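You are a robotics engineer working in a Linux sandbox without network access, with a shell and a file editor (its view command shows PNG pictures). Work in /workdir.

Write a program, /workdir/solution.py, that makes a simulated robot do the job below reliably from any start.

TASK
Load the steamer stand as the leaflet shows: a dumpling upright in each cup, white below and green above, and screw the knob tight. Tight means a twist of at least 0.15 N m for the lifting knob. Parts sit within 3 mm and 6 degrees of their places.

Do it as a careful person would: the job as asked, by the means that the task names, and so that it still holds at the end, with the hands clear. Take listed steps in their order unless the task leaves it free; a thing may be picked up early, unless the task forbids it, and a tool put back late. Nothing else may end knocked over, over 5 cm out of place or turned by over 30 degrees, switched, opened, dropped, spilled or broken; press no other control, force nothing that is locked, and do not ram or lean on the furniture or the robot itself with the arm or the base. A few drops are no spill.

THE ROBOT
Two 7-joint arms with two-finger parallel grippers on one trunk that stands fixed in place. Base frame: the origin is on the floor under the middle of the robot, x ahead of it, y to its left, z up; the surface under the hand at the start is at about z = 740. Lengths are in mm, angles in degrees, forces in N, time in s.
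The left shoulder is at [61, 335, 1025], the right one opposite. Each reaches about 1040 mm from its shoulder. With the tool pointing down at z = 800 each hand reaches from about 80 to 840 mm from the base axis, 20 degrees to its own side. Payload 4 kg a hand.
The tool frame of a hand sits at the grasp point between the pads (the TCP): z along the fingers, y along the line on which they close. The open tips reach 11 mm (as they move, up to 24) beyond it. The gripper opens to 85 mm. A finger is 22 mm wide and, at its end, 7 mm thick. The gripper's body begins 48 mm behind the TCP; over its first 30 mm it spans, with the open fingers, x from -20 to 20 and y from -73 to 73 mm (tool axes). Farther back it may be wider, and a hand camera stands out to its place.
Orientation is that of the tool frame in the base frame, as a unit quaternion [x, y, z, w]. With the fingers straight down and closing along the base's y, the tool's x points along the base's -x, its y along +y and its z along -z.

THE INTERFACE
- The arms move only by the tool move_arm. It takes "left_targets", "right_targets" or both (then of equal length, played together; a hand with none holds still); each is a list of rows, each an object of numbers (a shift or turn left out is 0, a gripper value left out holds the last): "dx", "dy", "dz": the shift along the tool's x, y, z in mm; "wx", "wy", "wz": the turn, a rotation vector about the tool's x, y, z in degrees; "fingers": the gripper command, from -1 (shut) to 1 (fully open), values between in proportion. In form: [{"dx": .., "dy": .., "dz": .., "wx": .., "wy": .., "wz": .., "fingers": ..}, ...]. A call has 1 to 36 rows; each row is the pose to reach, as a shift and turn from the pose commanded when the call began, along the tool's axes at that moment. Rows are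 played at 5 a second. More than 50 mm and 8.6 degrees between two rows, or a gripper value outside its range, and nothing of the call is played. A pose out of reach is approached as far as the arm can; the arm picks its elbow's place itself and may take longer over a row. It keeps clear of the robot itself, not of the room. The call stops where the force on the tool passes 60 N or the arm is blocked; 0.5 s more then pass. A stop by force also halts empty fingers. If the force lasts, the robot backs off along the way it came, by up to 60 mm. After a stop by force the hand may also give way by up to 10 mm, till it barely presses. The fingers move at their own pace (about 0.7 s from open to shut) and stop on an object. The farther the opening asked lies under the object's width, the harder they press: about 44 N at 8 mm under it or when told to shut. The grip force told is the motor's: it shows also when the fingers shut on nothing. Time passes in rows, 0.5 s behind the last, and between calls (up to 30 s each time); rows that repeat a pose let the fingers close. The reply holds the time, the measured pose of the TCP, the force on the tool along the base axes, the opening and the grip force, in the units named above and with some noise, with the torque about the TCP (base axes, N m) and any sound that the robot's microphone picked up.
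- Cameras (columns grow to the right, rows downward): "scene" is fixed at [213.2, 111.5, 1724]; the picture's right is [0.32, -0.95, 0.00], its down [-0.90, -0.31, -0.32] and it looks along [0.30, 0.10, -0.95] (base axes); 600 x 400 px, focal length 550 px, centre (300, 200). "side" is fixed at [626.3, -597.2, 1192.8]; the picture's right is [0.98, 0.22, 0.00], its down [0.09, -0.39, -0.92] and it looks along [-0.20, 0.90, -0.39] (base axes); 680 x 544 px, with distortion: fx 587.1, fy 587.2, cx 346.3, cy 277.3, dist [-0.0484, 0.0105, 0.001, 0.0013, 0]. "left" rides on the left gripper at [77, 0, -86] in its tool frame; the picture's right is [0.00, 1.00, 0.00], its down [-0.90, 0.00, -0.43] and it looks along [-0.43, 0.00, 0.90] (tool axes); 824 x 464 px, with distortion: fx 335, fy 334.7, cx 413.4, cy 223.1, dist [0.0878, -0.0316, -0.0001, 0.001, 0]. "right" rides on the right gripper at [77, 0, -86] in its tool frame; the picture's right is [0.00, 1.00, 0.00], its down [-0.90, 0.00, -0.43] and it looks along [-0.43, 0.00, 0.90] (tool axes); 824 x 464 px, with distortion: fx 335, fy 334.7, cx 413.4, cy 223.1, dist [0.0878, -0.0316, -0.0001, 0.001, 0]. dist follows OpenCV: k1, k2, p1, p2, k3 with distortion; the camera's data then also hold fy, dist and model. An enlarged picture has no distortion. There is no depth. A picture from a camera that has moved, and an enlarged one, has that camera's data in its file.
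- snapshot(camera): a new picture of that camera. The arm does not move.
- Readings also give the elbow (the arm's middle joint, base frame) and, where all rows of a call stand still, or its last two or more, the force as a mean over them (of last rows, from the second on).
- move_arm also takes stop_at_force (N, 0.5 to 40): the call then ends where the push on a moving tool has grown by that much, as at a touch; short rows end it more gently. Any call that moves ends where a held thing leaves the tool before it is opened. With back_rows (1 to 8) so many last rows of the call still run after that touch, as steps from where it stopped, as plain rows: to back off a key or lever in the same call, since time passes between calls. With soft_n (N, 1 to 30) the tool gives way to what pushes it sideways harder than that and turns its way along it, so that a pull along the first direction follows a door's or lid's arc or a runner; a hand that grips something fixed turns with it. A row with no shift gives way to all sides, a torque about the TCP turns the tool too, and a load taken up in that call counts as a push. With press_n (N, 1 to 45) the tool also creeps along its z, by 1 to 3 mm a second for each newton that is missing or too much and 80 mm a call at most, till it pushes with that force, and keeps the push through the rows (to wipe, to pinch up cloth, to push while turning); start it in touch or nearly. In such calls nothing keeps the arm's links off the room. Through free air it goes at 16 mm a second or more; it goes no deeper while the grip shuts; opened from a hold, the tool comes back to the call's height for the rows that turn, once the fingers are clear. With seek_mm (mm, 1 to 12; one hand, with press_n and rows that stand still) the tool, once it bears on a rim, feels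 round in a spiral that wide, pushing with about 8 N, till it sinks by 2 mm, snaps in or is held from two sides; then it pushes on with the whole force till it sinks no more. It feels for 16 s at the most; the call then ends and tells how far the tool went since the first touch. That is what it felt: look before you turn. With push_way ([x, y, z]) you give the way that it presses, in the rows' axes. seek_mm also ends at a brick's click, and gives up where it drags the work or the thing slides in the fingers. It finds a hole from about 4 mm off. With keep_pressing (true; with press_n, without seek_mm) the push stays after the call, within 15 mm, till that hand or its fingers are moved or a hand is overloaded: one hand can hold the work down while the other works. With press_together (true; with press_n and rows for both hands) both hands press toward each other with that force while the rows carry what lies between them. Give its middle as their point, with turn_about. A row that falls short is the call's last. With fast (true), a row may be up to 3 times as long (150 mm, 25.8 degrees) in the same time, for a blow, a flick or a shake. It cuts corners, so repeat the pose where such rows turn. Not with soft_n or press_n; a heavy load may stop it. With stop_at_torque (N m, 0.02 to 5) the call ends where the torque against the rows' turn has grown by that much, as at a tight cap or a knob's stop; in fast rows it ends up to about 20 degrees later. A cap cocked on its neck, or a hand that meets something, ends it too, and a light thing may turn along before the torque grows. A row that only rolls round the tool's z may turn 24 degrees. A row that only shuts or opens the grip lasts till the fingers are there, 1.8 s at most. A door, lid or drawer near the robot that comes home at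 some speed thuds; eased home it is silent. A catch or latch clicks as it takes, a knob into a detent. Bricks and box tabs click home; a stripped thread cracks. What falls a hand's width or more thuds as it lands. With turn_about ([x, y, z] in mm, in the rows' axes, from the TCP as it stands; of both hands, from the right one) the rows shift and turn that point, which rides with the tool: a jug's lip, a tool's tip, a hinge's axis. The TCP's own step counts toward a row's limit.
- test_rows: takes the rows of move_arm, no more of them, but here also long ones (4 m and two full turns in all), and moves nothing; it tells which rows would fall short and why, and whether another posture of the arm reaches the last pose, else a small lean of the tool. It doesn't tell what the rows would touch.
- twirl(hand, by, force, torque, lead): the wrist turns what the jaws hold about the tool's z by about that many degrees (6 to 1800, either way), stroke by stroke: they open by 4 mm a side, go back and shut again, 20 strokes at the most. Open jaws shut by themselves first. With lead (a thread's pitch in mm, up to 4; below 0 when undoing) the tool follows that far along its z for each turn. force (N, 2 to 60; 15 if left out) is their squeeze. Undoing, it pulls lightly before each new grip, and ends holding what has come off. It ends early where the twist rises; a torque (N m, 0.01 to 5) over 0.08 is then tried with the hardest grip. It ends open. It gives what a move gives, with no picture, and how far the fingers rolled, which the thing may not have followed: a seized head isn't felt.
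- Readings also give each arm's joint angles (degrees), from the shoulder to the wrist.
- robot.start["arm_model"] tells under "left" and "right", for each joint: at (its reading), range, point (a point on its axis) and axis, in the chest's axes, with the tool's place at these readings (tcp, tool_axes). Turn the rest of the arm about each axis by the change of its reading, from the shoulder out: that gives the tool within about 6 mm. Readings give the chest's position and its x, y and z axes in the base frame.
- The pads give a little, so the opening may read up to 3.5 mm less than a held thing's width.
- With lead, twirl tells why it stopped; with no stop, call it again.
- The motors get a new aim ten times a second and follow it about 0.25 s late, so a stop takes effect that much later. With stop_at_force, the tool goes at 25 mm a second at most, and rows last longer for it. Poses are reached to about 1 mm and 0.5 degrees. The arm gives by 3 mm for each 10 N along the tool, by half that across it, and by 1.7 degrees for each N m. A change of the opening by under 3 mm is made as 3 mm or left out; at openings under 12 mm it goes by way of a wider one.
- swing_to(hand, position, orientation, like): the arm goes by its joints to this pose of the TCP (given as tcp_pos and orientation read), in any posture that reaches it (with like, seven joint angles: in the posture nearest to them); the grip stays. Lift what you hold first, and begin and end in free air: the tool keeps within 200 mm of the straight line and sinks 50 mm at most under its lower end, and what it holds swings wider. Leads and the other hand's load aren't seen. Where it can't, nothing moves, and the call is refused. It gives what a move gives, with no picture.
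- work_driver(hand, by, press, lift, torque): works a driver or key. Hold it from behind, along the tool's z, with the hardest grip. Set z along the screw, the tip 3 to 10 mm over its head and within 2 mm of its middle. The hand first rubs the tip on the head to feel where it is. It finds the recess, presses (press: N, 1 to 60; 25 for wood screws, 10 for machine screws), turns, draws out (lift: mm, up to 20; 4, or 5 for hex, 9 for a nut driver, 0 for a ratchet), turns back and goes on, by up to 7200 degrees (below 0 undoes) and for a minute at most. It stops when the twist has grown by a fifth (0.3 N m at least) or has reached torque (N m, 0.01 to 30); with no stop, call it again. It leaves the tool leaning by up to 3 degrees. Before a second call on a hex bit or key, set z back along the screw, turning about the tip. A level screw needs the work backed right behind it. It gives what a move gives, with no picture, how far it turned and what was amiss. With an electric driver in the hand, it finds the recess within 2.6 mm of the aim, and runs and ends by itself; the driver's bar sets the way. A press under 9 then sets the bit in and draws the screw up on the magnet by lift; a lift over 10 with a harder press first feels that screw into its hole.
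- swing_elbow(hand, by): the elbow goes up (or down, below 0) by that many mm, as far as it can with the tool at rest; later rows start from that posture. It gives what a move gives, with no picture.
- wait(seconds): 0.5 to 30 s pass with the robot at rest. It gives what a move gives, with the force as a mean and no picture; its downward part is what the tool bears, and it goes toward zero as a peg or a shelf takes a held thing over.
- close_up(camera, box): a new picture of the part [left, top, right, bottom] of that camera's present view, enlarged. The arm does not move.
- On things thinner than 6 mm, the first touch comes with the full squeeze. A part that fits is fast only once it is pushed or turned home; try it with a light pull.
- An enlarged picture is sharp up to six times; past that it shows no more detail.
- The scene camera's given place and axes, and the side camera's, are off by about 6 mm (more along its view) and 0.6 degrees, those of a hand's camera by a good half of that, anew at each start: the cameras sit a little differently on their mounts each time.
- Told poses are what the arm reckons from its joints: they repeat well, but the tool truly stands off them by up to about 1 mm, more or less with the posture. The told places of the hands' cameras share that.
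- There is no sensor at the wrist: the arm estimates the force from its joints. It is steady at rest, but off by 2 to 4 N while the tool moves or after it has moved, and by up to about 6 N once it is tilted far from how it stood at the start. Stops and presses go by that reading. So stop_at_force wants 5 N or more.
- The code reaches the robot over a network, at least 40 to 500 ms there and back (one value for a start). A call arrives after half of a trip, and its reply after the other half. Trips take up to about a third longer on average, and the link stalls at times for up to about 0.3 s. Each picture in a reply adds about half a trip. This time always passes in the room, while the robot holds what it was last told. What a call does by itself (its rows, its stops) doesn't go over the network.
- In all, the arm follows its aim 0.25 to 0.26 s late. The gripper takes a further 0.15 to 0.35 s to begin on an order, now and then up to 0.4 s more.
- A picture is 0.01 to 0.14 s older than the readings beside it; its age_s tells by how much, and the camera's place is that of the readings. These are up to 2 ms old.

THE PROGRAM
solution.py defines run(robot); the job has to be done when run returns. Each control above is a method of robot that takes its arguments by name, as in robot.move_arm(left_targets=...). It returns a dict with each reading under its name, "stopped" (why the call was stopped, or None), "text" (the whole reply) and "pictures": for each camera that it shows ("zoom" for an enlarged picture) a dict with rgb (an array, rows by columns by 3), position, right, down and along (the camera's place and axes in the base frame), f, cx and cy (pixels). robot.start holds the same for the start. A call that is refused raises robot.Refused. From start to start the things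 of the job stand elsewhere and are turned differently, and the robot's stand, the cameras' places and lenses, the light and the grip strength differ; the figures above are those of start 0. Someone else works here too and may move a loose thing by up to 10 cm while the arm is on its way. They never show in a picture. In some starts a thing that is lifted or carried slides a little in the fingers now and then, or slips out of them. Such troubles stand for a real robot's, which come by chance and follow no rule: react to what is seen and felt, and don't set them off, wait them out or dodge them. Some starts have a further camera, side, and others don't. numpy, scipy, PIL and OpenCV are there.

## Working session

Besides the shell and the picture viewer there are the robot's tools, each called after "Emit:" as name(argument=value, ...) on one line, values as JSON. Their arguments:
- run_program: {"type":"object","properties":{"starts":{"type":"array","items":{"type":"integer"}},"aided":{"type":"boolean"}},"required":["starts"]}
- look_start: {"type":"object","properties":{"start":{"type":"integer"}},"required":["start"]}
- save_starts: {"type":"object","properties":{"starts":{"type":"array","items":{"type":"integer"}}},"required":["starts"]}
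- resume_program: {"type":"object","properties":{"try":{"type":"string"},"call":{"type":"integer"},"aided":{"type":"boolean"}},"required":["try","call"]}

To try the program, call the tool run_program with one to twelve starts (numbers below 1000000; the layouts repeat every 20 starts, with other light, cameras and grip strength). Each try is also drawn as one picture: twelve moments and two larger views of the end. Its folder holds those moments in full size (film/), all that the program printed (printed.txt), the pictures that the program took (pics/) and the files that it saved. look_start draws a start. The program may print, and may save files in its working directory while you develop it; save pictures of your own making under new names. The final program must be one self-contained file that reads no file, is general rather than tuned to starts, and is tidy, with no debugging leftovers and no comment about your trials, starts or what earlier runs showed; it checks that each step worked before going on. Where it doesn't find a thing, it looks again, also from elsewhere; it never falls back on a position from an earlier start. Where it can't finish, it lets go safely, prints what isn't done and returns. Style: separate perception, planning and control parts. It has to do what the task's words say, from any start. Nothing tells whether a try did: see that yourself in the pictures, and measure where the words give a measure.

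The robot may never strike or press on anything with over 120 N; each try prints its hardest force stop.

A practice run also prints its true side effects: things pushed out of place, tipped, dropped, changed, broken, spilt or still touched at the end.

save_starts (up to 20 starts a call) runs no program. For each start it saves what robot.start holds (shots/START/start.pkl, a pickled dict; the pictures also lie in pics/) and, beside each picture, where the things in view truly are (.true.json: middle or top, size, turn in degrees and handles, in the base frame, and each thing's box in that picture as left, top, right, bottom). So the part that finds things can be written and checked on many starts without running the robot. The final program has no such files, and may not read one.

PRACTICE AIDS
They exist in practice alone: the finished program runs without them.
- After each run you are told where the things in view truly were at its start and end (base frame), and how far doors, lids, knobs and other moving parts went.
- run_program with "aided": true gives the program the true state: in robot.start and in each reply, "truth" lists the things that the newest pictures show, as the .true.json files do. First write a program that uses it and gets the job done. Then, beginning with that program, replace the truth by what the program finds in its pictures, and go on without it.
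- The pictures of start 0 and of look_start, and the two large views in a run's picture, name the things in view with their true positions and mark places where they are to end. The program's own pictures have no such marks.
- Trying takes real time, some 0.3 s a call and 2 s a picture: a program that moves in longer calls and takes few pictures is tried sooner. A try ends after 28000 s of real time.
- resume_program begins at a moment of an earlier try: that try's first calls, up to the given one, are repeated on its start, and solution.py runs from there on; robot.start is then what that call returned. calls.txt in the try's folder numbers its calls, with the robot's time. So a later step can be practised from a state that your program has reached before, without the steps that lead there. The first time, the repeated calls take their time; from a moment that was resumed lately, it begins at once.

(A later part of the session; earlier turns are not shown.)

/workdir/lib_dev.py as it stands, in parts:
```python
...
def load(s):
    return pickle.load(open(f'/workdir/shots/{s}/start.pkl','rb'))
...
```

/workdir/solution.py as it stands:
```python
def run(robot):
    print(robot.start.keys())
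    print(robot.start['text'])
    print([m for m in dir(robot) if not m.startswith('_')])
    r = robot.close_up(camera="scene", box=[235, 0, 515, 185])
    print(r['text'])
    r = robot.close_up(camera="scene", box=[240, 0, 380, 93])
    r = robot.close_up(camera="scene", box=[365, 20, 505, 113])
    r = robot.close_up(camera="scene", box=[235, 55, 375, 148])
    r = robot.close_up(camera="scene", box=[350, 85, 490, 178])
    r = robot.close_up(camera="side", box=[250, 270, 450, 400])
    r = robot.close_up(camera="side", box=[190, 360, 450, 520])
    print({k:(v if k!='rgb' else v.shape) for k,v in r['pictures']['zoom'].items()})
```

View /workdir/pics/scenes0.png

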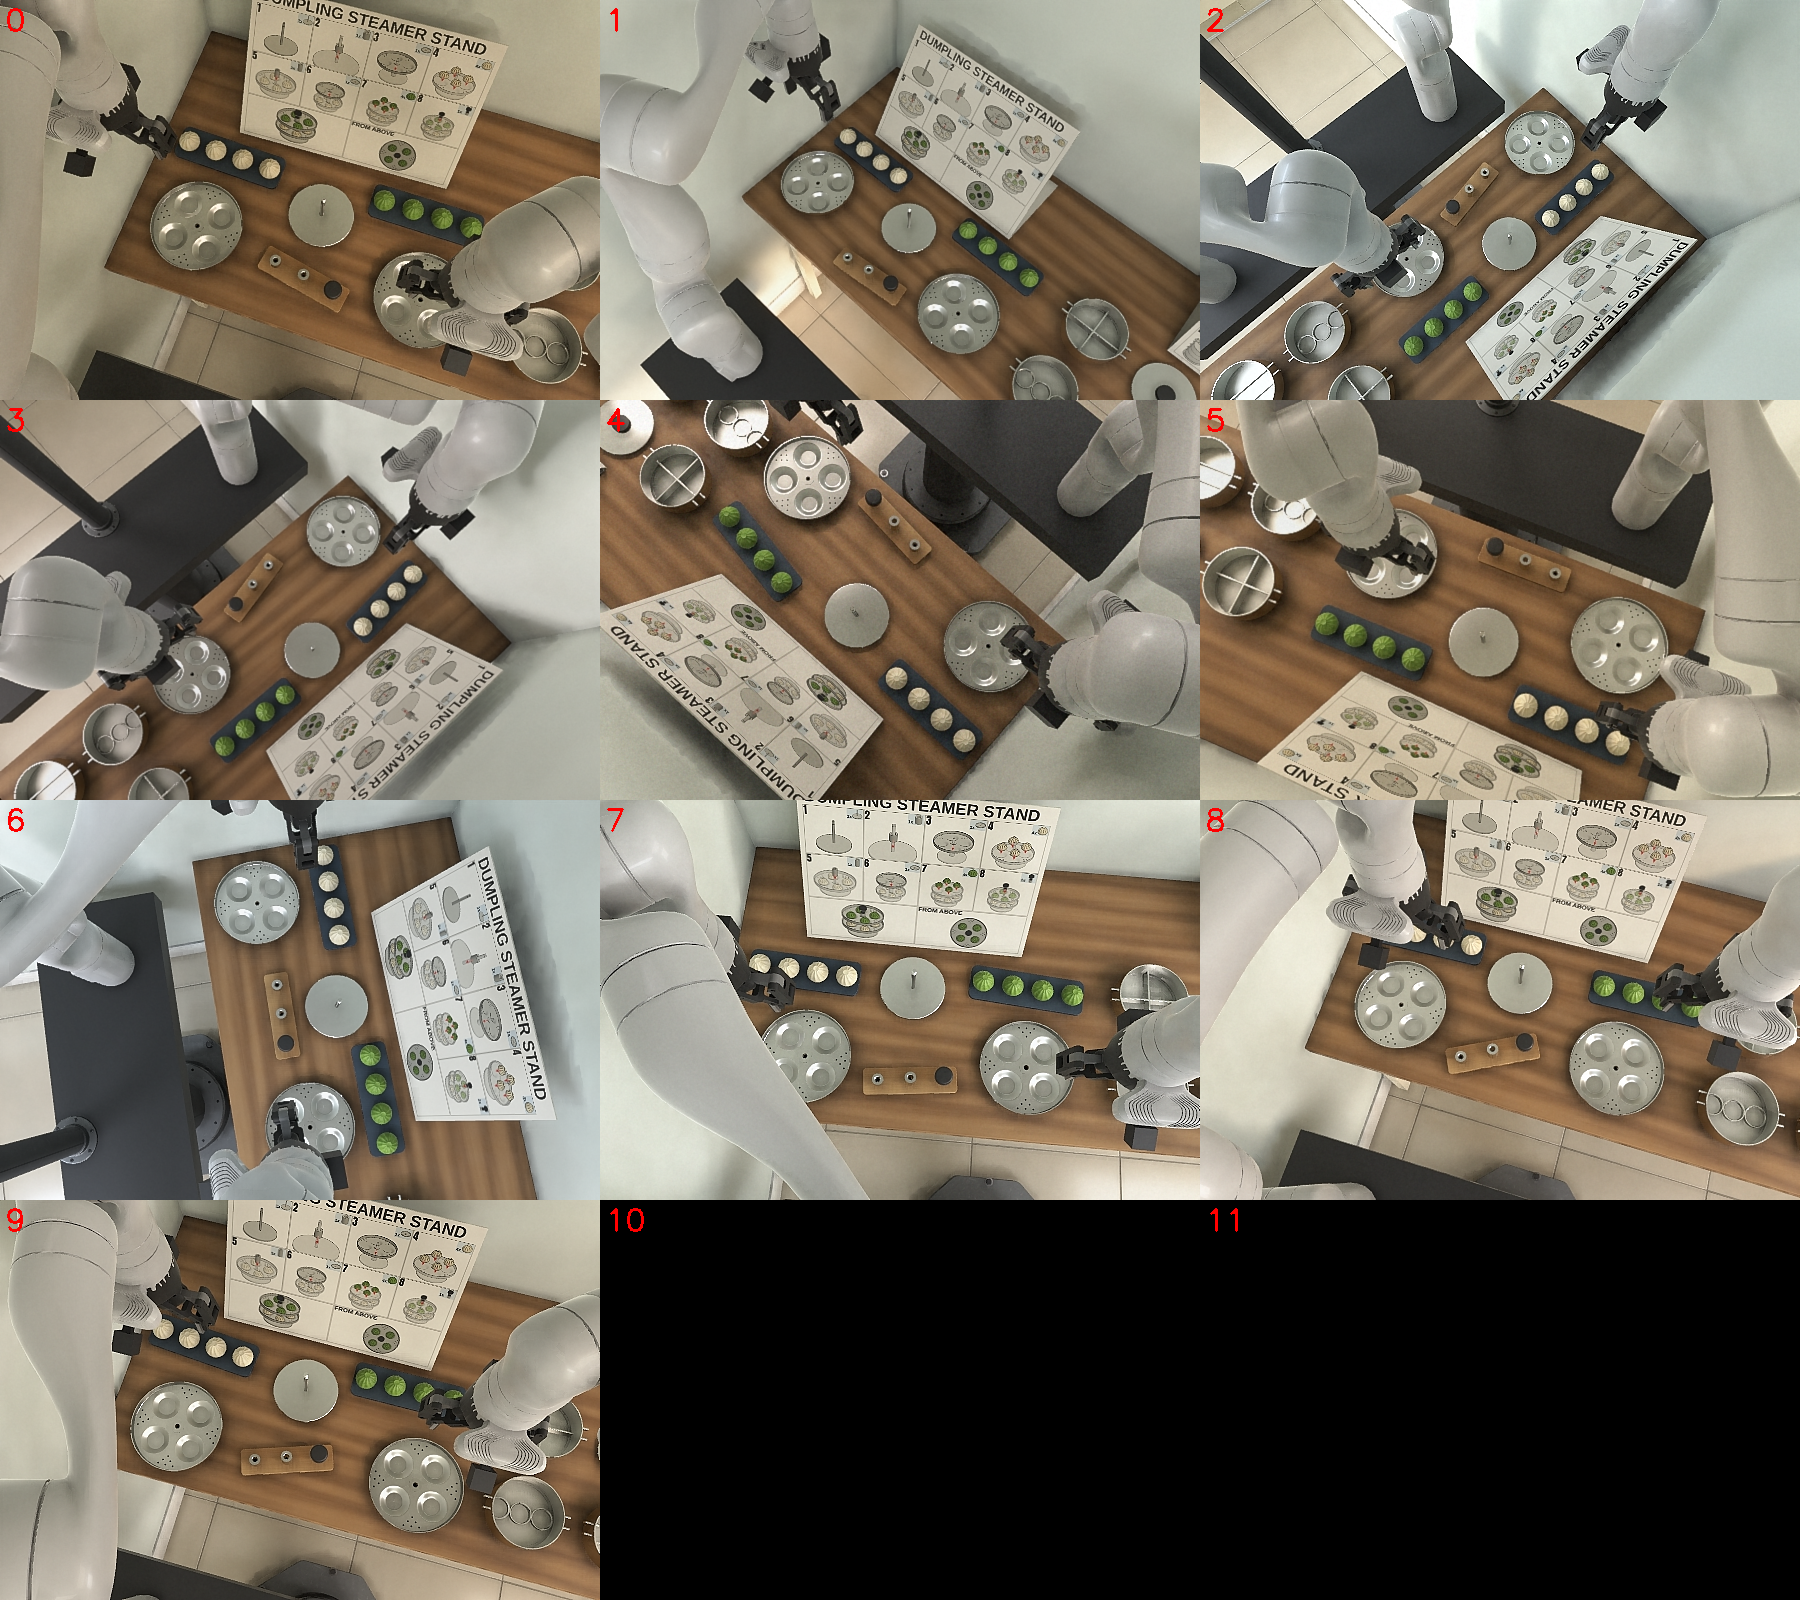

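View /workdir/pics/scenes1.png

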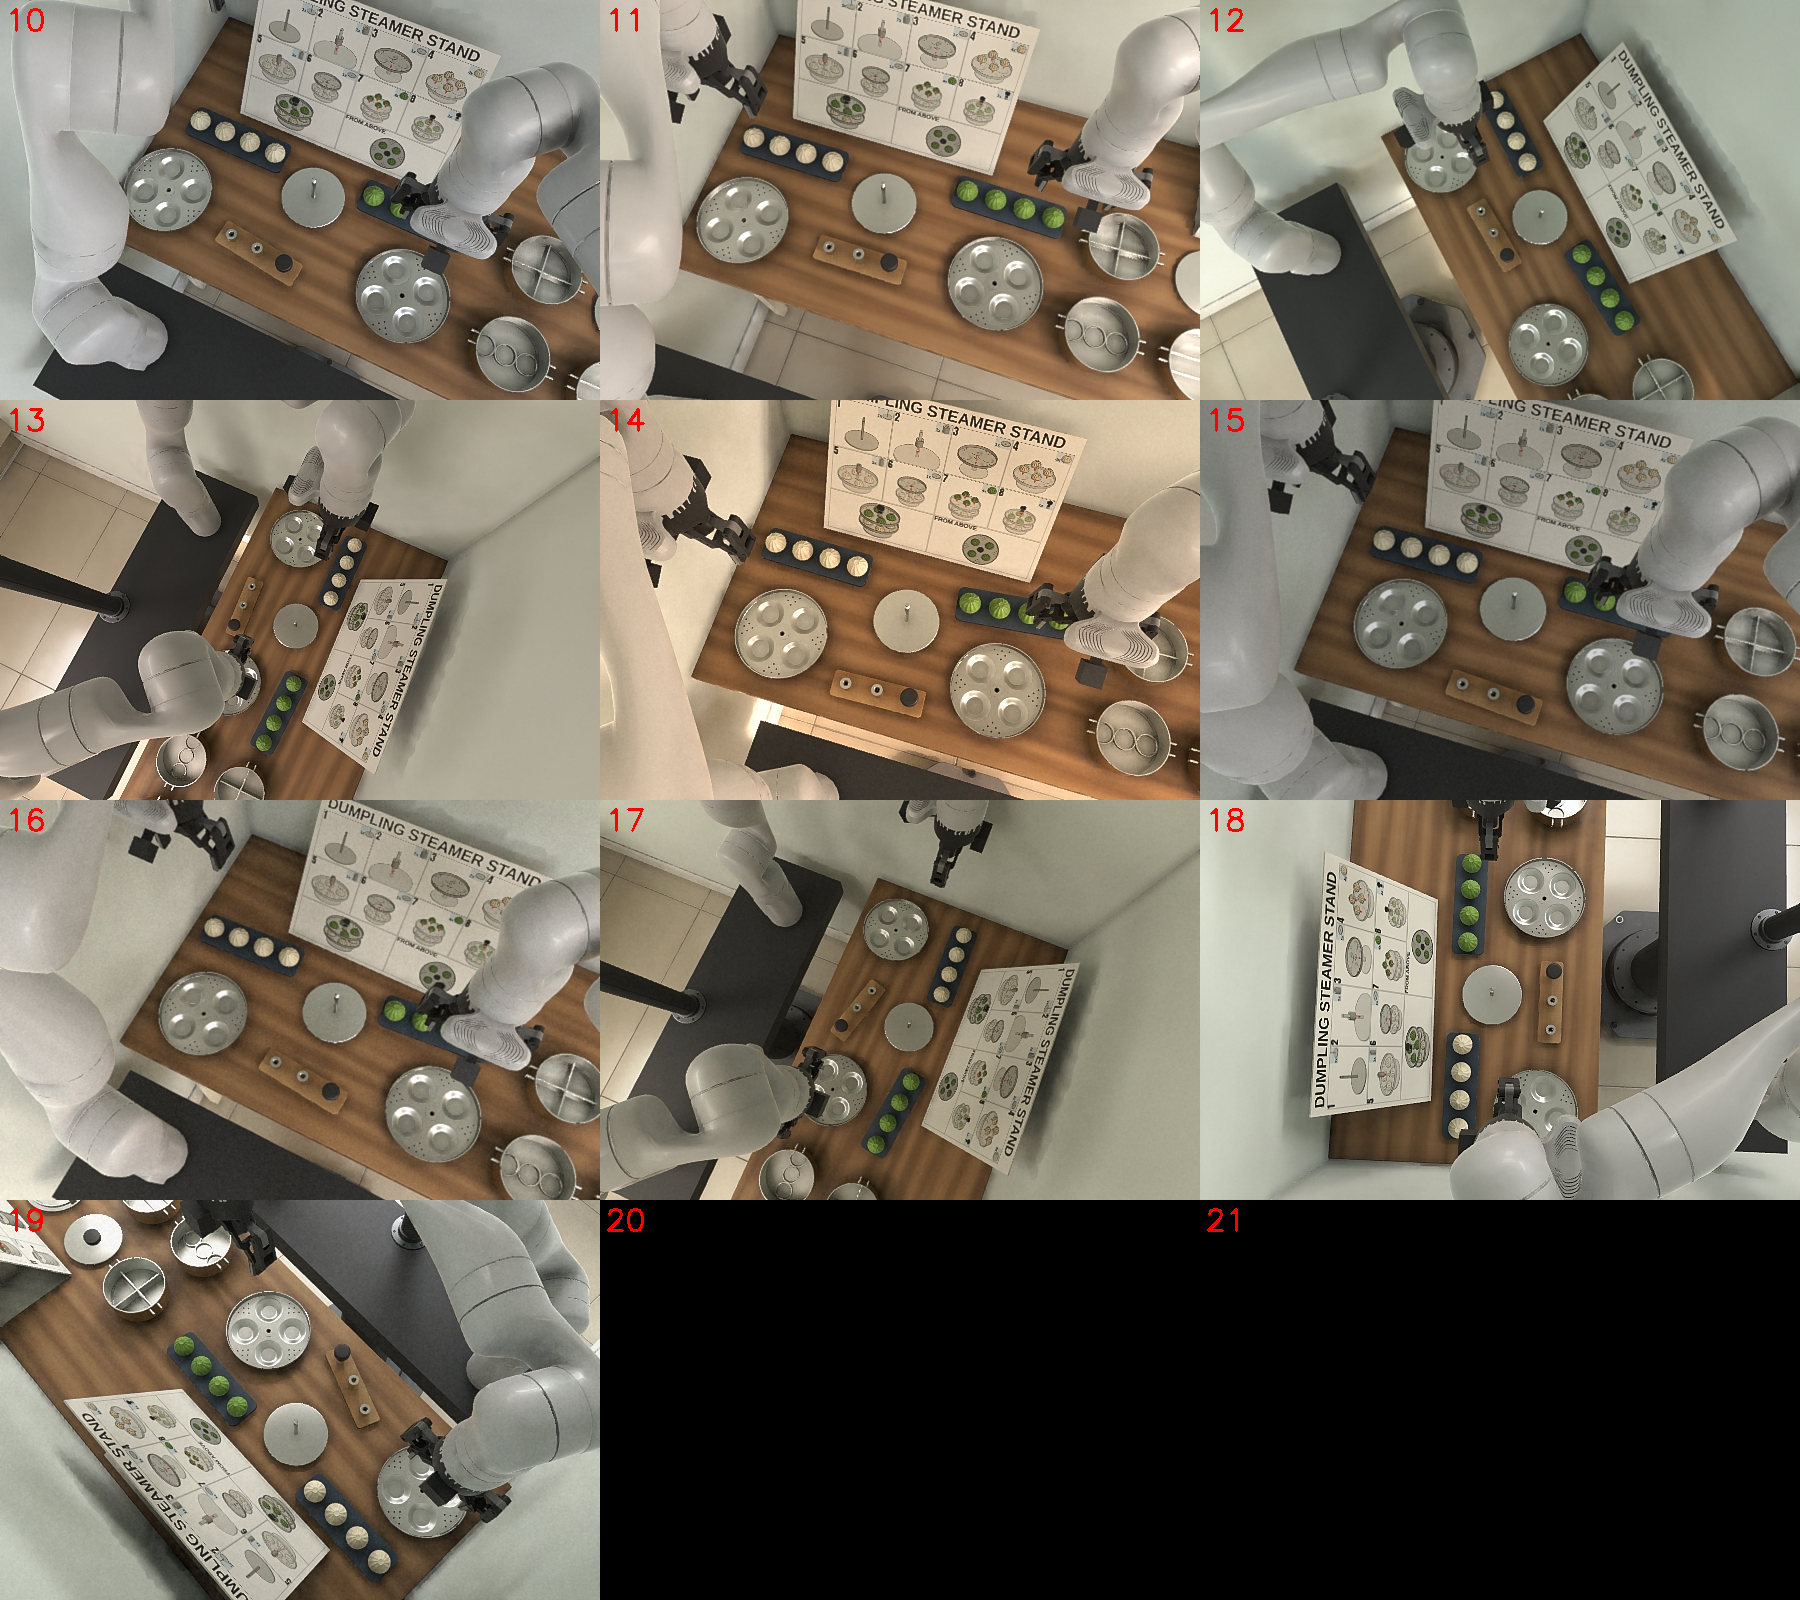

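```bash
cd /workdir; cat > base_dev.py <<'E'
import numpy as np, pickle, math
from scipy.spatial.transform import Rotation as Rot
def down(yaw=0., pitch=0., roll=0.):
    return (Rot.from_euler('z',yaw,degrees=True)*Rot.from_quat([0,1,0,0])*Rot.from_euler('yx',[pitch,roll],degrees=True))
class R:
    def __init__(s,robot):
        s.r=robot; s.last=robot.start; s.log=[]; s.truth=robot.start.get('truth')
    def call(s,name,**k):
        r=getattr(s.r,name)(**k)
        if 'left_tcp_pos' in r: s.last=r
        s.log.append((name,k,r))
        return r
    def pose(s,h):
        return np.array(s.last[h+'_tcp_pos']),Rot.from_quat(s.last[h+'_orientation'])
    def go(s,h,p=None,rot=None,fingers=None,step=40,astep=8,hold=1,**k):
        p0,r0=s.pose(h)
        p=p0 if p is None else np.array(p,float); rot=r0 if rot is None else rot
        d=r0.inv().apply(p-p0); w=(r0.inv()*rot).as_rotvec(degrees=True)
        n=max(1,math.ceil(np.linalg.norm(d)/step),math.ceil(np.linalg.norm(w)/astep))
        rows=[]
        for i in list(range(1,n+1))+[n]*hold:
            row=dict(zip(['dx','dy','dz','wx','wy','wz'],map(float,np.r_[d,w]*i/n)))
            if fingers is not None: row['fingers']=fingers
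            rows.append(row)
        r=s.call('move_arm',**{h+'_targets':rows},**k)
        s.say(h,r,p)
        return r
    def say(s,h,r,p=None):
        print('t',r['time_s'],h,r[h+'_tcp_pos'],None if p is None else np.round(np.array(r[h+'_tcp_pos'])-p,1),'F',r[h+'_contact_force'],'T',r[h+'_wrist_torque'],'w',r[h+'_width'],'g',r[h+'_grasp_force'],r['stopped'],list(r.get('pictures',{})))
    def save(s):
        pickle.dump(s.log,open('log.pkl','wb'))
E
cat base_dev.py > solution.py; cat >> solution.py <<'E'
def run(robot):
    a=R(robot)
    print(robot.start['truth'][:2])
    r=a.go('right',[400,-250,1030],down())
    print(r['text'])
    r=a.go('left',[440,378,880],down())
    r=a.call('snapshot',camera='left'); print(r['text'], r.keys())
    r=a.call('close_up',camera='left',box=[250,60,580,330]); print(r['text'], r.keys())
    r=a.go('left',[400,160,900],down())
    r=a.go('left',[400,160,840],down())
    r=a.call('snapshot',camera='left')
    r=a.call('close_up',camera='left',box=[250,100,580,330])
    r=a.go('left',[480,164,900],down())
    r=a.go('left',[522,164,880],down())
    r=a.call('snapshot',camera='left')
    r=a.call('close_up',camera='left',box=[313,100,513,330])
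    r=a.call('close_up',camera='side',box=[300,100,500,380])
    r=a.go('left',[522,164,900],down(),fingers=-1,hold=5)
    r=a.call('snapshot',camera='left')
    r=a.call('close_up',camera='side',box=[300,100,500,380])
    for f in (-.5,0,.2,.1,0.05):
        r=a.go('left',None,None,fingers=f,hold=3)
    r=a.call('snapshot',camera='left')
    a.save()
E
```

```text
(no output)
```

Emit:
run_program(starts=[0], aided=true)

```text
start 0: the program ran to its end; ended at 25 s after 22 calls; force stops 0; side effects: none; picture: runs/003_start0/film.png
truly, at the start (base frame, mm): steamer stand middle [522.0, 164.0, 793.0], turned -86.0 degrees; short sleeve middle [408.0, 216.0, 758.0], turned -101.0 degrees; steamer plate middle [427.0, 378.0, 751.0], turned -93.0 degrees; white potato dumpling middle [581.0, 454.0, 763.0], turned -92.0 degrees; white potato dumpling middle [580.0, 398.0, 763.0], turned -55.0 degrees; white potato dumpling middle [578.0, 342.0, 763.0], turned -18.0 degrees; white potato dumpling middle [576.0, 286.0, 763.0], turned 19.0 degrees; long sleeve middle [396.0, 159.0, 765.0], turned -101.0 degrees; steamer plate middle [425.0, -53.0, 751.0], turned -93.0 degrees; green potato dumpling middle [584.0, 59.0, 763.0], turned -90.0 degrees; green potato dumpling middle [584.0, 3.0, 763.0], turned -53.0 degrees; green potato dumpling middle [584.0, -53.0, 763.0], turned -16.0 degrees; green potato dumpling middle [584.0, -109.0, 763.0], turned 21.0 degrees; lifting knob middle [385.0, 102.0, 773.0], turned -101.0 degrees; white dumpling board middle [579.0, 370.0, 744.0], turned -92.0 degrees; peg board middle [396.0, 159.0, 750.0], turned -101.0 degrees
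truly, at the end (base frame, mm): steamer stand middle [522.0, 164.0, 793.0], turned -86.0 degrees; short sleeve middle [408.0, 216.0, 758.0], turned -101.0 degrees; steamer plate middle [427.0, 378.0, 751.0], turned -93.0 degrees; white potato dumpling middle [581.0, 454.0, 763.0], turned -92.0 degrees; white potato dumpling middle [580.0, 398.0, 763.0], turned -55.0 degrees; white potato dumpling middle [578.0, 342.0, 763.0], turned -18.0 degrees; white potato dumpling middle [576.0, 286.0, 763.0], turned 19.0 degrees; long sleeve middle [396.0, 159.0, 765.0], turned -101.0 degrees; steamer plate middle [425.0, -53.0, 751.0], turned -93.0 degrees; green potato dumpling middle [584.0, 59.0, 763.0], turned -90.0 degrees; green potato dumpling middle [584.0, 3.0, 763.0], turned -53.0 degrees; green potato dumpling middle [584.0, -53.0, 763.0], turned -16.0 degrees; green potato dumpling middle [584.0, -109.0, 763.0], turned 21.0 degrees; lifting knob middle [385.0, 102.0, 773.0], turned -101.0 degrees; peg board middle [396.0, 159.0, 750.0], turned -101.0 degrees; steamer stand leaflet middle [739.0, 164.0, 873.0], turned -88.0 degrees
0, 'foot_top_z': [740.0, 846.0]}, {'name': 'short sleeve', 'centre': [408.0, 216.0, 758.0], 'size': [19.0, 19.0, 21.0], 'yaw': -101.0, 'tilt': 0, 'foot_top_z': [748.0, 769.0]}]
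t 2.1 right [400.0, -250.1, 1030.6] [ 0.  -0.1  0.6] F [-0.1, 0.7, 0.2] T [-0.07, 0.06, 0.04] w 85.1 g 0.0 None []
time_s: 2.1
left_tcp_pos: [450.8, 435.9, 1034.3]
left_orientation: [0.0, 1.0, 0.0, 0.0]
left_contact_force: [-0.2, 0.8, 1.2]
left_wrist_torque: [-0.06, 0.01, 0.06]
left_width: 85.1
left_grasp_force: 0.1
left_joint angles: [9.0, 15.1, 31.7, 93.1, -8.1, 74.2, -155.9]
left_elbow: [172.0, 319.1, 1430.1]
right_tcp_pos: [400.0, -250.1, 1030.6]
right_orientation: [0.001, 1.0, 0.001, 0.0]
right_contact_force: [-0.1, 0.7, 0.2]
right_wrist_torque: [-0.07, 0.06, 0.04]
right_width: 85.1
right_grasp_force: 0.0
right_joint angles: [14.0, 7.1, 1.2, 102.0, -0.3, 71.0, 167.2]
right_elbow: [111.9, -323.0, 1441.8]
right joints allow a turn about the tool's z of: [350.0, -10.0]
chest position: [-0.0, 0.0, 1024.8]
chest axes: [[1.0, -0.0001, 0.0], [0.0001, 1.0, 0.0], [0.0, 0.0, 1.0]]
t 4.0 left [440.0, 378.0, 879.4] [ 0.   0.  -0.6] F [0.2, 0.7, 1.6] T [-0.09, 0.0, -0.08] w 85.1 g 0.1 None []
taken dict_keys(['stopped', 'text', 'taken', 'truth', 'pictures'])
1.73 times; it has an f, cx and cy of its own dict_keys(['stopped', 'text', '1.73 times; it has an f, cx and cy of its own', 'truth', 'pictures'])
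t 6.9 left [400.2, 159.8, 900.4] [ 0.2 -0.2  0.4] F [-0.6, 2.0, 0.0] T [-0.21, -0.16, 0.04] w 85.1 g 0.0 None []
t 8.3 left [399.5, 160.2, 839.7] [-0.5  0.2 -0.3] F [-1.0, -0.4, 2.6] T [0.22, -0.19, -0.03] w 85.1 g 0.1 None []
t 10.5 left [480.3, 164.7, 900.4] [0.3 0.7 0.4] F [-1.4, 0.6, 1.2] T [-0.12, -0.25, 0.03] w 85.1 g 0.0 None []
t 11.9 left [522.1, 163.5, 880.2] [ 0.1 -0.5  0.2] F [-0.1, -0.2, 2.0] T [0.13, -0.07, 0.02] w 85.1 g 0.1 None []
t 14.9 left [521.5, 164.2, 900.1] [-0.5  0.2  0.1] F [-0.1, 0.9, 0.7] T [-0.05, -0.13, 0.1] w 0.0 g 35.1 None []
t 17.6 left [521.5, 164.2, 900.0] [ 0.   0.  -0.1] F [0.0, 0.8, 0.6] T [-0.04, -0.12, 0.08] w 20.9 g 0.0 None []
t 19.6 left [521.5, 164.2, 900.0] [0. 0. 0.] F [-0.1, 0.9, 0.7] T [-0.04, -0.13, 0.09] w 42.8 g 0.1 None []
t 21.5 left [521.5, 164.2, 900.0] [0. 0. 0.] F [0.0, 0.9, 0.7] T [-0.05, -0.13, 0.08] w 50.8 g 0.0 None []
t 23.2 left [521.5, 164.2, 900.0] [0. 0. 0.] F [-0.1, 0.8, 0.7] T [-0.05, -0.14, 0.09] w 46.8 g 0.0 None []
t 24.8 left [521.5, 164.2, 900.0] [0. 0. 0.] F [-0.1, 0.8, 0.7] T [-0.04, -0.13, 0.09] w 43.9 g 0.1 None []
```

```bash
cd /workdir; ls runs/003_start0 runs/003_start0/pics; python3 - <<'E'
import pickle
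L=pickle.load(open('runs/003_start0/log.pkl','rb'))
for n,k,r in L:
    if n=='move_arm': print(r['left_tcp_pos'],r['left_orientation'],r['left_joint angles'],r['left_elbow'],[ (k,v) for k,v in r.items() if 'allow' in k])
    for t in r.get('truth',[]):
        if 'leaflet' in t['name']: print(t)
E
python3 - <<'E'
import cv2,glob,numpy as np
fs=sorted(glob.glob('/workdir/runs/003_start0/pics/0*.png'))[4:]
print(fs)
E
```

```text
runs/003_start0:
calls.txt
film
film.png
log.pkl
pics
printed.txt
solution.py

runs/003_start0/pics:
000_left.json
000_left.png
000_right.json
000_right.png
000_scene.json
000_scene.png
000_side.json
000_side.png
003_left.json
003_left.png
004_zoom.json
004_zoom.png
008_left.json
008_left.png
009_zoom.json
009_zoom.png
012_left.json
012_left.png
014_zoom.json
014_zoom.png
015_zoom.json
015_zoom.png
017_left.json
017_left.png
018_zoom.json
018_zoom.png
026_left.json
026_left.png
[450.8, 435.9, 1034.3] [0.0, 1.0, 0.0, 0.0] [9.0, 15.1, 31.7, 93.1, -8.1, 74.2, -155.9] [172.0, 319.1, 1430.1] [("right joints allow a turn about the tool's z of", [350.0, -10.0])]
[440.0, 378.0, 879.4] [0.0, 1.0, 0.0, -0.001] [13.2, 23.9, 27.5, 113.4, -14.9, 46.1, -157.3] [229.9, 295.9, 1407.8] [("left joints allow a turn about the tool's z of", [360.0, -70.0])]
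[400.2, 159.8, 900.4] [0.0, 1.0, 0.001, 0.0] [67.8, 28.2, 58.0, 112.9, -29.2, 55.0, -175.4] [145.1, 143.9, 1393.0] [("left joints allow a turn about the tool's z of", [360.0, -40.0])]
[399.5, 160.2, 839.7] [0.0, 1.0, 0.0, 0.0] [66.1, 37.1, 58.1, 117.5, -42.3, 49.4, -163.4] [172.0, 98.1, 1356.9] [("left joints allow a turn about the tool's z of", [360.0, -30.0])]
[480.3, 164.7, 900.4] [0.0, 1.0, 0.001, -0.001] [58.8, 38.6, 60.1, 99.5, -36.9, 64.2, -167.0] [206.1, 105.8, 1349.8] [("left joints allow a turn about the tool's z of", [360.0, -30.0])]
{'name': 'steamer stand leaflet', 'centre': [739.0, 164.0, 873.0], 'size': [420.0, 193.0, 265.0], 'yaw': -88.0, 'tilt': 0, 'foot_top_z': [740.0, 1005.0]}
[522.1, 163.5, 880.2] [0.0, 1.0, -0.003, 0.001] [52.8, 43.8, 56.9, 93.3, -40.0, 65.2, -165.6] [244.9, 100.0, 1325.1] [("left joints allow a turn about the tool's z of", [360.0, -30.0])]
{'name': 'steamer stand leaflet', 'centre': [739.0, 164.0, 873.0], 'size': [420.0, 193.0, 265.0], 'yaw': -88.0, 'tilt': 0, 'foot_top_z': [740.0, 1005.0]}
{'name': 'steamer stand leaflet', 'centre': [739.0, 164.0, 873.0], 'size': [420.0, 193.0, 265.0], 'yaw': -88.0, 'tilt': 0, 'foot_top_z': [740.0, 1005.0]}
{'name': 'steamer stand leaflet', 'centre': [739.0, 164.0, 873.0], 'size': [420.0, 193.0, 265.0], 'yaw': -88.0, 'tilt': 0, 'foot_top_z': [740.0, 1005.0]}
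{'name': 'steamer stand leaflet', 'centre': [739.0, 164.0, 873.0], 'size': [420.0, 193.0, 265.0], 'yaw': -88.0, 'tilt': 0, 'foot_top_z': [740.0, 1005.0]}
[521.5, 164.2, 900.1] [-0.001, 1.0, 0.001, 0.001] [53.5, 42.4, 58.2, 91.7, -38.1, 67.8, -167.1] [238.2, 103.9, 1332.0] [("left joints allow a turn about the tool's z of", [360.0, -30.0])]
{'name': 'steamer stand leaflet', 'centre': [739.0, 164.0, 873.0], 'size': [420.0, 193.0, 265.0], 'yaw': -88.0, 'tilt': 0, 'foot_top_z': [740.0, 1005.0]}
{'name': 'steamer stand leaflet', 'centre': [739.0, 164.0, 873.0], 'size': [420.0, 193.0, 265.0], 'yaw': -88.0, 'tilt': 0, 'foot_top_z': [740.0, 1005.0]}
{'name': 'steamer stand leaflet', 'centre': [739.0, 164.0, 873.0], 'size': [420.0, 193.0, 265.0], 'yaw': -88.0, 'tilt': 0, 'foot_top_z': [740.0, 1005.0]}
[521.5, 164.2, 900.0] [-0.001, 1.0, 0.001, 0.001] [53.5, 42.4, 58.2, 91.7, -38.1, 67.8, -167.1] [238.2, 103.9, 1332.0] [("left joints allow a turn about the tool's z of", [360.0, -30.0])]
{'name': 'steamer stand leaflet', 'centre': [739.0, 164.0, 873.0], 'size': [420.0, 193.0, 265.0], 'yaw': -88.0, 'tilt': 0, 'foot_top_z': [740.0, 1005.0]}
[521.5, 164.2, 900.0] [-0.001, 1.0, 0.001, 0.001] [53.5, 42.4, 58.2, 91.7, -38.1, 67.8, -167.1] [238.2, 103.9, 1332.0] [("left joints allow a turn about the tool's z of", [360.0, -30.0])]
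{'name': 'steamer stand leaflet', 'centre': [739.0, 164.0, 873.0], 'size': [420.0, 193.0, 265.0], 'yaw': -88.0, 'tilt': 0, 'foot_top_z': [740.0, 1005.0]}
[521.5, 164.2, 900.0] [-0.001, 1.0, 0.001, 0.001] [53.5, 42.4, 58.2, 91.7, -38.1, 67.8, -167.1] [238.2, 103.9, 1332.0] [("left joints allow a turn about the tool's z of", [360.0, -30.0])]
{'name': 'steamer stand leaflet', 'centre': [739.0, 164.0, 873.0], 'size': [420.0, 193.0, 265.0], 'yaw': -88.0, 'tilt': 0, 'foot_top_z': [740.0, 1005.0]}
[521.5, 164.2, 900.0] [-0.001, 1.0, 0.001, 0.001] [53.5, 42.4, 58.2, 91.7, -38.1, 67.8, -167.1] [238.2, 103.9, 1332.0] [("left joints allow a turn about the tool's z of", [360.0, -30.0])]
{'name': 'steamer stand leaflet', 'centre': [739.0, 164.0, 873.0], 'size': [420.0, 193.0, 265.0], 'yaw': -88.0, 'tilt': 0, 'foot_top_z': [740.0, 1005.0]}
[521.5, 164.2, 900.0] [-0.001, 1.0, 0.001, 0.001] [53.5, 42.4, 58.2, 91.7, -38.1, 67.8, -167.1] [238.2, 103.9, 1332.0] [("left joints allow a turn about the tool's z of", [360.0, -30.0])]
{'name': 'steamer stand leaflet', 'centre': [739.0, 164.0, 873.0], 'size': [420.0, 193.0, 265.0], 'yaw': -88.0, 'tilt': 0, 'foot_top_z': [740.0, 1005.0]}
{'name': 'steamer stand leaflet', 'centre': [739.0, 164.0, 873.0], 'size': [420.0, 193.0, 265.0], 'yaw': -88.0, 'tilt': 0, 'foot_top_z': [740.0, 1005.0]}
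['/workdir/runs/003_start0/pics/003_left.png', '/workdir/runs/003_start0/pics/004_zoom.png', '/workdir/runs/003_start0/pics/008_left.png', '/workdir/runs/003_start0/pics/009_zoom.png', '/workdir/runs/003_start0/pics/012_left.png', '/workdir/runs/003_start0/pics/014_zoom.png', '/workdir/runs/003_start0/pics/015_zoom.png', '/workdir/runs/003_start0/pics/017_left.png', '/workdir/runs/003_start0/pics/018_zoom.png', '/workdir/runs/003_start0/pics/026_left.png']
```

```bash
cd /workdir; cat > mont.py <<'E'
import cv2,sys,numpy as np,os
def mont(fs,out,cols=2,w=824,label=True):
    ims=[]
    for f in fs:
        im=cv2.imread(f) if isinstance(f,str) else f
        im=cv2.resize(im,(w,int(im.shape[0]*w/im.shape[1])),interpolation=cv2.INTER_AREA)
        if label and isinstance(f,str): cv2.putText(im,os.path.basename(f)[:-4],(5,20),0,.6,(0,0,255),2)
        ims.append(im)
    rows=[]
    for i in range(0,len(ims),cols):
        r=ims[i:i+cols]; h=max(x.shape[0] for x in r)
        r=[np.pad(x,((0,h-x.shape[0]),(0,0),(0,0))) for x in r]
        r+= [np.zeros((h,w,3),np.uint8)]*(cols-len(r))
        rows.append(np.hstack(r))
    cv2.imwrite(out,np.vstack(rows))
if __name__=='__main__':
    mont(sys.argv[3:],'/workdir/pics/m.png',int(sys.argv[1]),int(sys.argv[2]))
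E
cd runs/003_start0/pics; python3 /workdir/mont.py 2 760 003_left.png 004_zoom.png 008_left.png 009_zoom.png 012_left.png 014_zoom.png 017_left.png 018_zoom.png; cat 004_zoom.json 003_left.json
```

```text
{"position": [363.5, 378.0, 965.7], "right": [0.0, 1.0, 0.001], "down": [0.9024, -0.0004, 0.4308], "along": [0.4308, 0.0009, -0.9024], "f": 578.4, "cx": 409.7, "cy": 276.6, "age_s": 0.119}{"position": [363.4, 377.9, 965.6], "right": [0.0001, 1.0, 0.0012], "down": [0.9026, -0.0006, 0.4304], "along": [0.4304, 0.001, -0.9026], "f": 335.0, "cx": 413.4, "cy": 223.1, "fy": 334.7, "dist": [0.0878, -0.0316, -0.0001, 0.001, 0], "model": "radial", "age_s": 0.093}
```

View /workdir/pics/m.png

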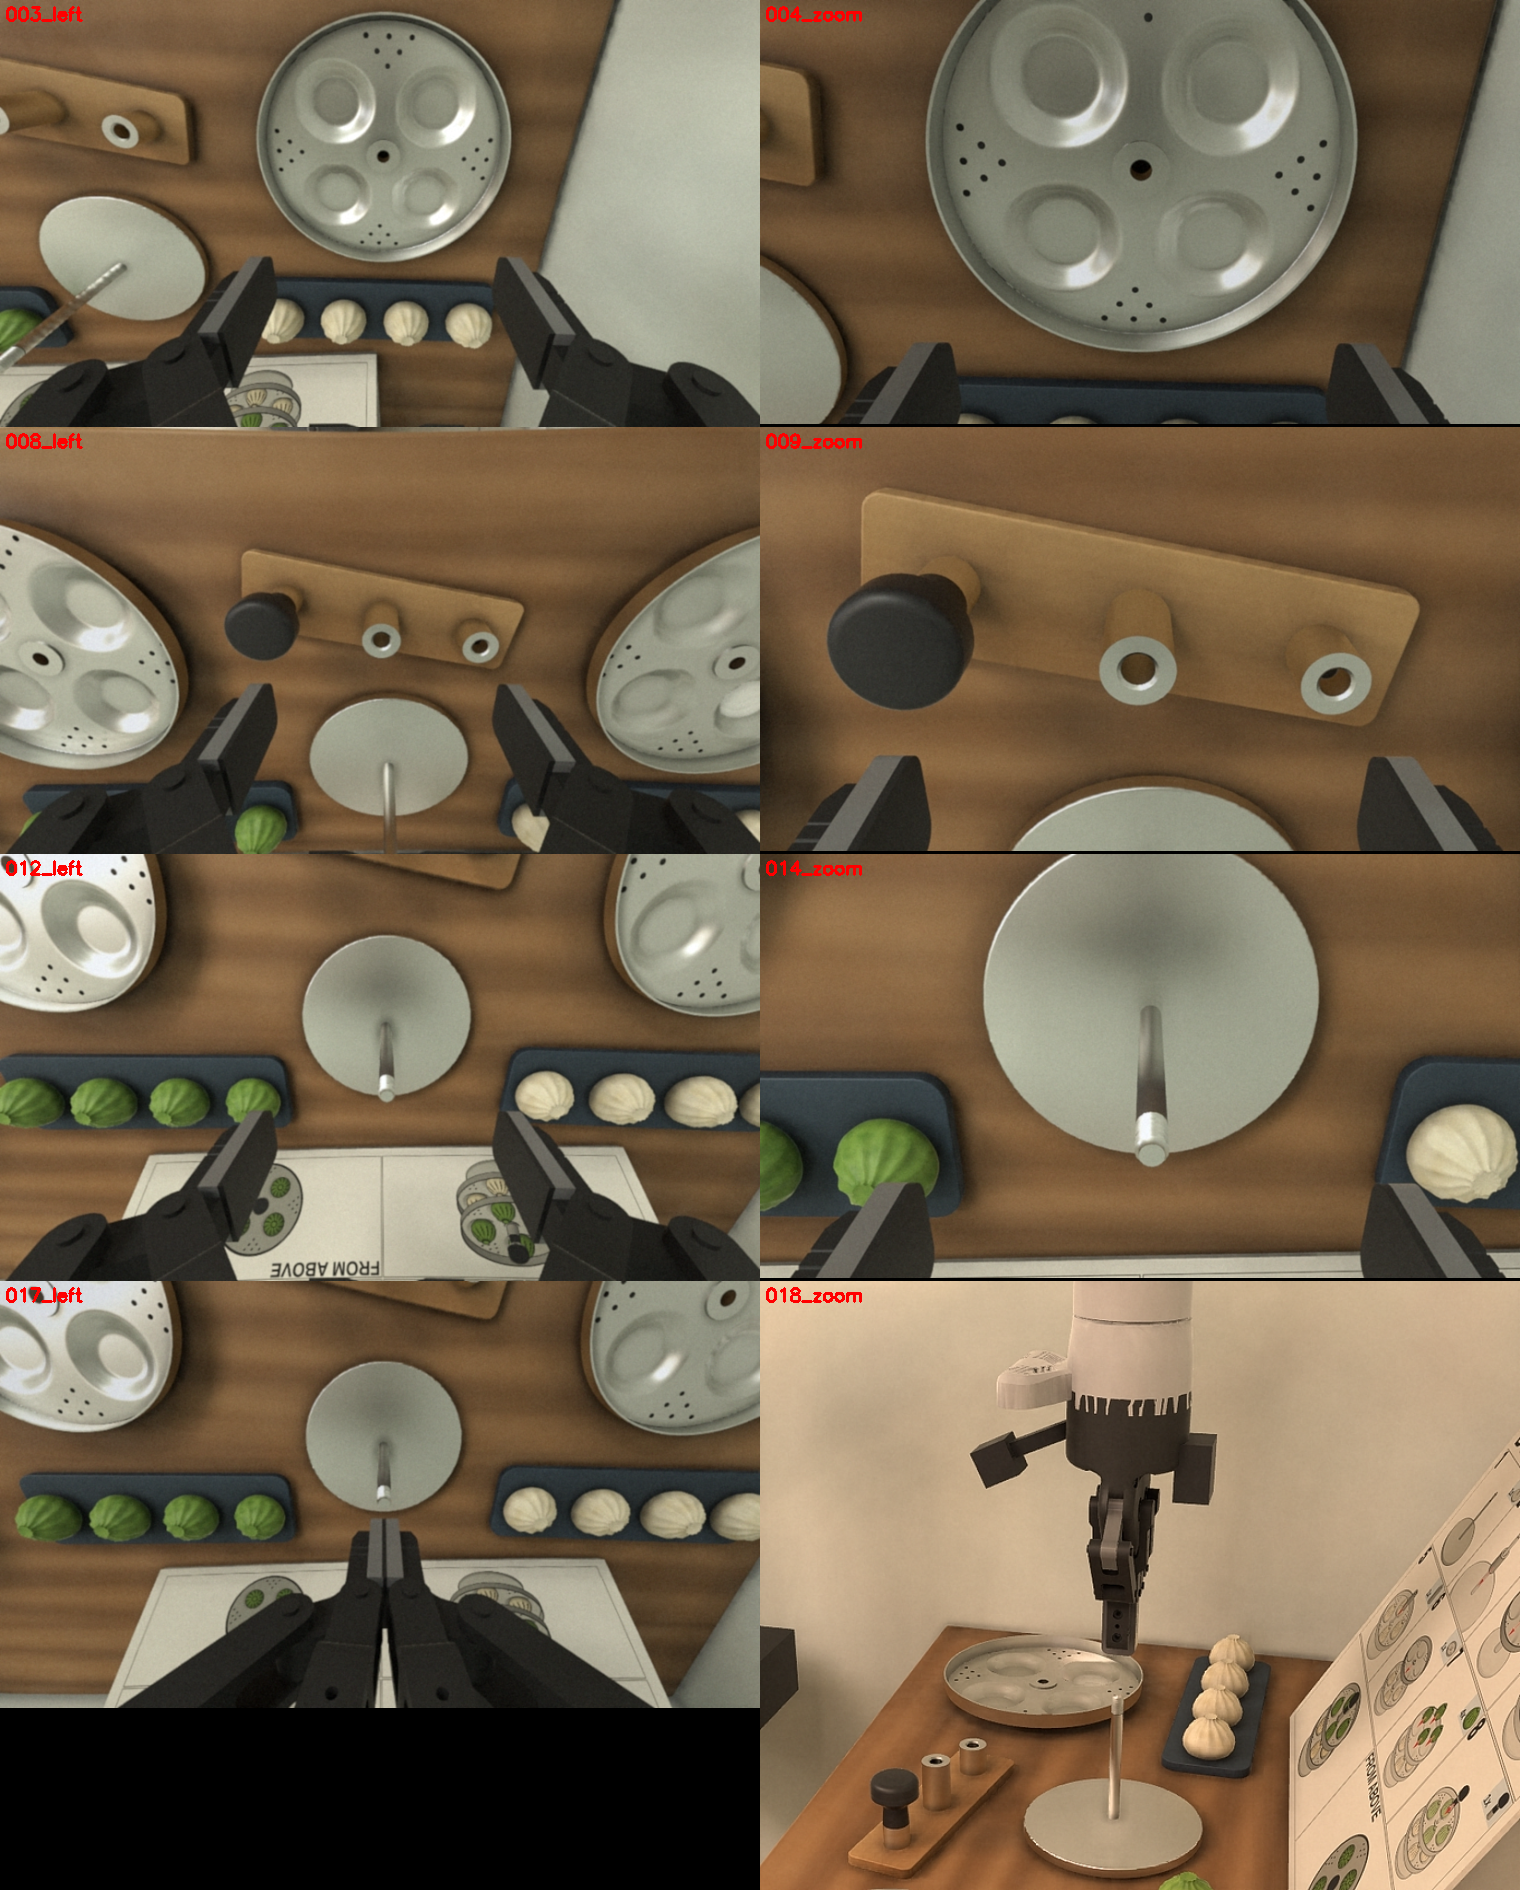

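```bash
cd /workdir; cat >> base_dev.py <<'E'
    def fine(s,h,p,rot,**k):
        s.go(h,p,rot,**k)
        for i in range(2):
            if np.linalg.norm(s.pose(h)[0]-p)>.35: s.go(h,p,rot,hold=0)
    def grip(s,h,w,hold=1):
        f=float(np.clip(w/42.5-1,-1,1))
        r=s.call('move_arm',**{h+'_targets':[{'fingers':f}]*hold}); s.say(h,r); return r
    def snap(s,c,*names):
        r=s.call('snapshot',camera=c)
        for t in r.get('truth',[]):
            if any(n in t['name'] for n in names): print('   ',t['name'],t['centre'],t['yaw'],t['tilt'],t['foot_top_z'])
        return r
    def zoom(s,c,u,v,k,W=824,H=464):
        return s.call('close_up',camera=c,box=[u-W/2/k,v-H/2/k,u+W/2/k,v+H/2/k])
E
cat base_dev.py > solution.py; cat >> solution.py <<'E'
def run(robot):
    a=R(robot)
    a.go('left',[420,400,1000],down(-20))
    # finger reach
    a.go('right',[330,80,800],down())
    for w in (85,50,40,20,0):
        a.grip('right',w)
        a.go('right',[330,40,772],down())
        a.go('right',[330,40,745],down(),step=1,stop_at_force=6,hold=0)
        r=a.call('wait',seconds=.5); a.say('right',r)
        a.go('right',[330,40,780],down())
    a.go('right',[330,40,880],down())
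    # short sleeve
    a.grip('right',32)
    a.go('right',[408,216,880],down(-11))
    a.fine('right',[408,216,810],down(-11))
    a.snap('right','short'); a.zoom('right',413,250,3)
    a.fine('right',[408,216,780],down(-11))
    a.zoom('right',413,270,3)
    a.grip('right',0)
    a.zoom('right',413,270,3)
    a.go('right',[408,216,820],down(-11),step=10)
    a.go('right',[408,216,890],down(-11))
    a.fine('right',[522,164,886],down(-11))
    a.snap('right','short','stand'); a.zoom('right',413,270,4)
    a.zoom('side',380,280,5,680,544)
    a.go('right',[522,164,803],down(-11),step=3,stop_at_force=8)
    a.snap('side','short','stand')
    a.zoom('side',380,280,3,680,544)
    a.grip('right',32)
    a.go('right',[522,164,900],down(-11))
    a.snap('right','short','stand')
    a.go('right',[380,-150,1000],down())
    # plate
    a.grip('left',20)
    a.go('left',[427-83,378,850],down(-90))
    a.fine('left',[427-83,378,800],down(-90))
    a.snap('left','plate')
    a.fine('left',[427-83,378,777],down(-90))
    a.snap('left','plate')
    a.grip('left',0)
    a.snap('left','plate')
    a.go('left',[427-83,378,800],down(-90),step=5)
    a.snap('left','plate')
    a.go('left',[427-83,378,895],down(-90),step=15)
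    a.snap('left','plate')
    a.go('left',[522-83,164,895],down(-90),step=15)
    a.snap('left','plate','stand')
    a.zoom('side',350,250,2.5,680,544)
    a.save()
E
```

```text
(no output)
```

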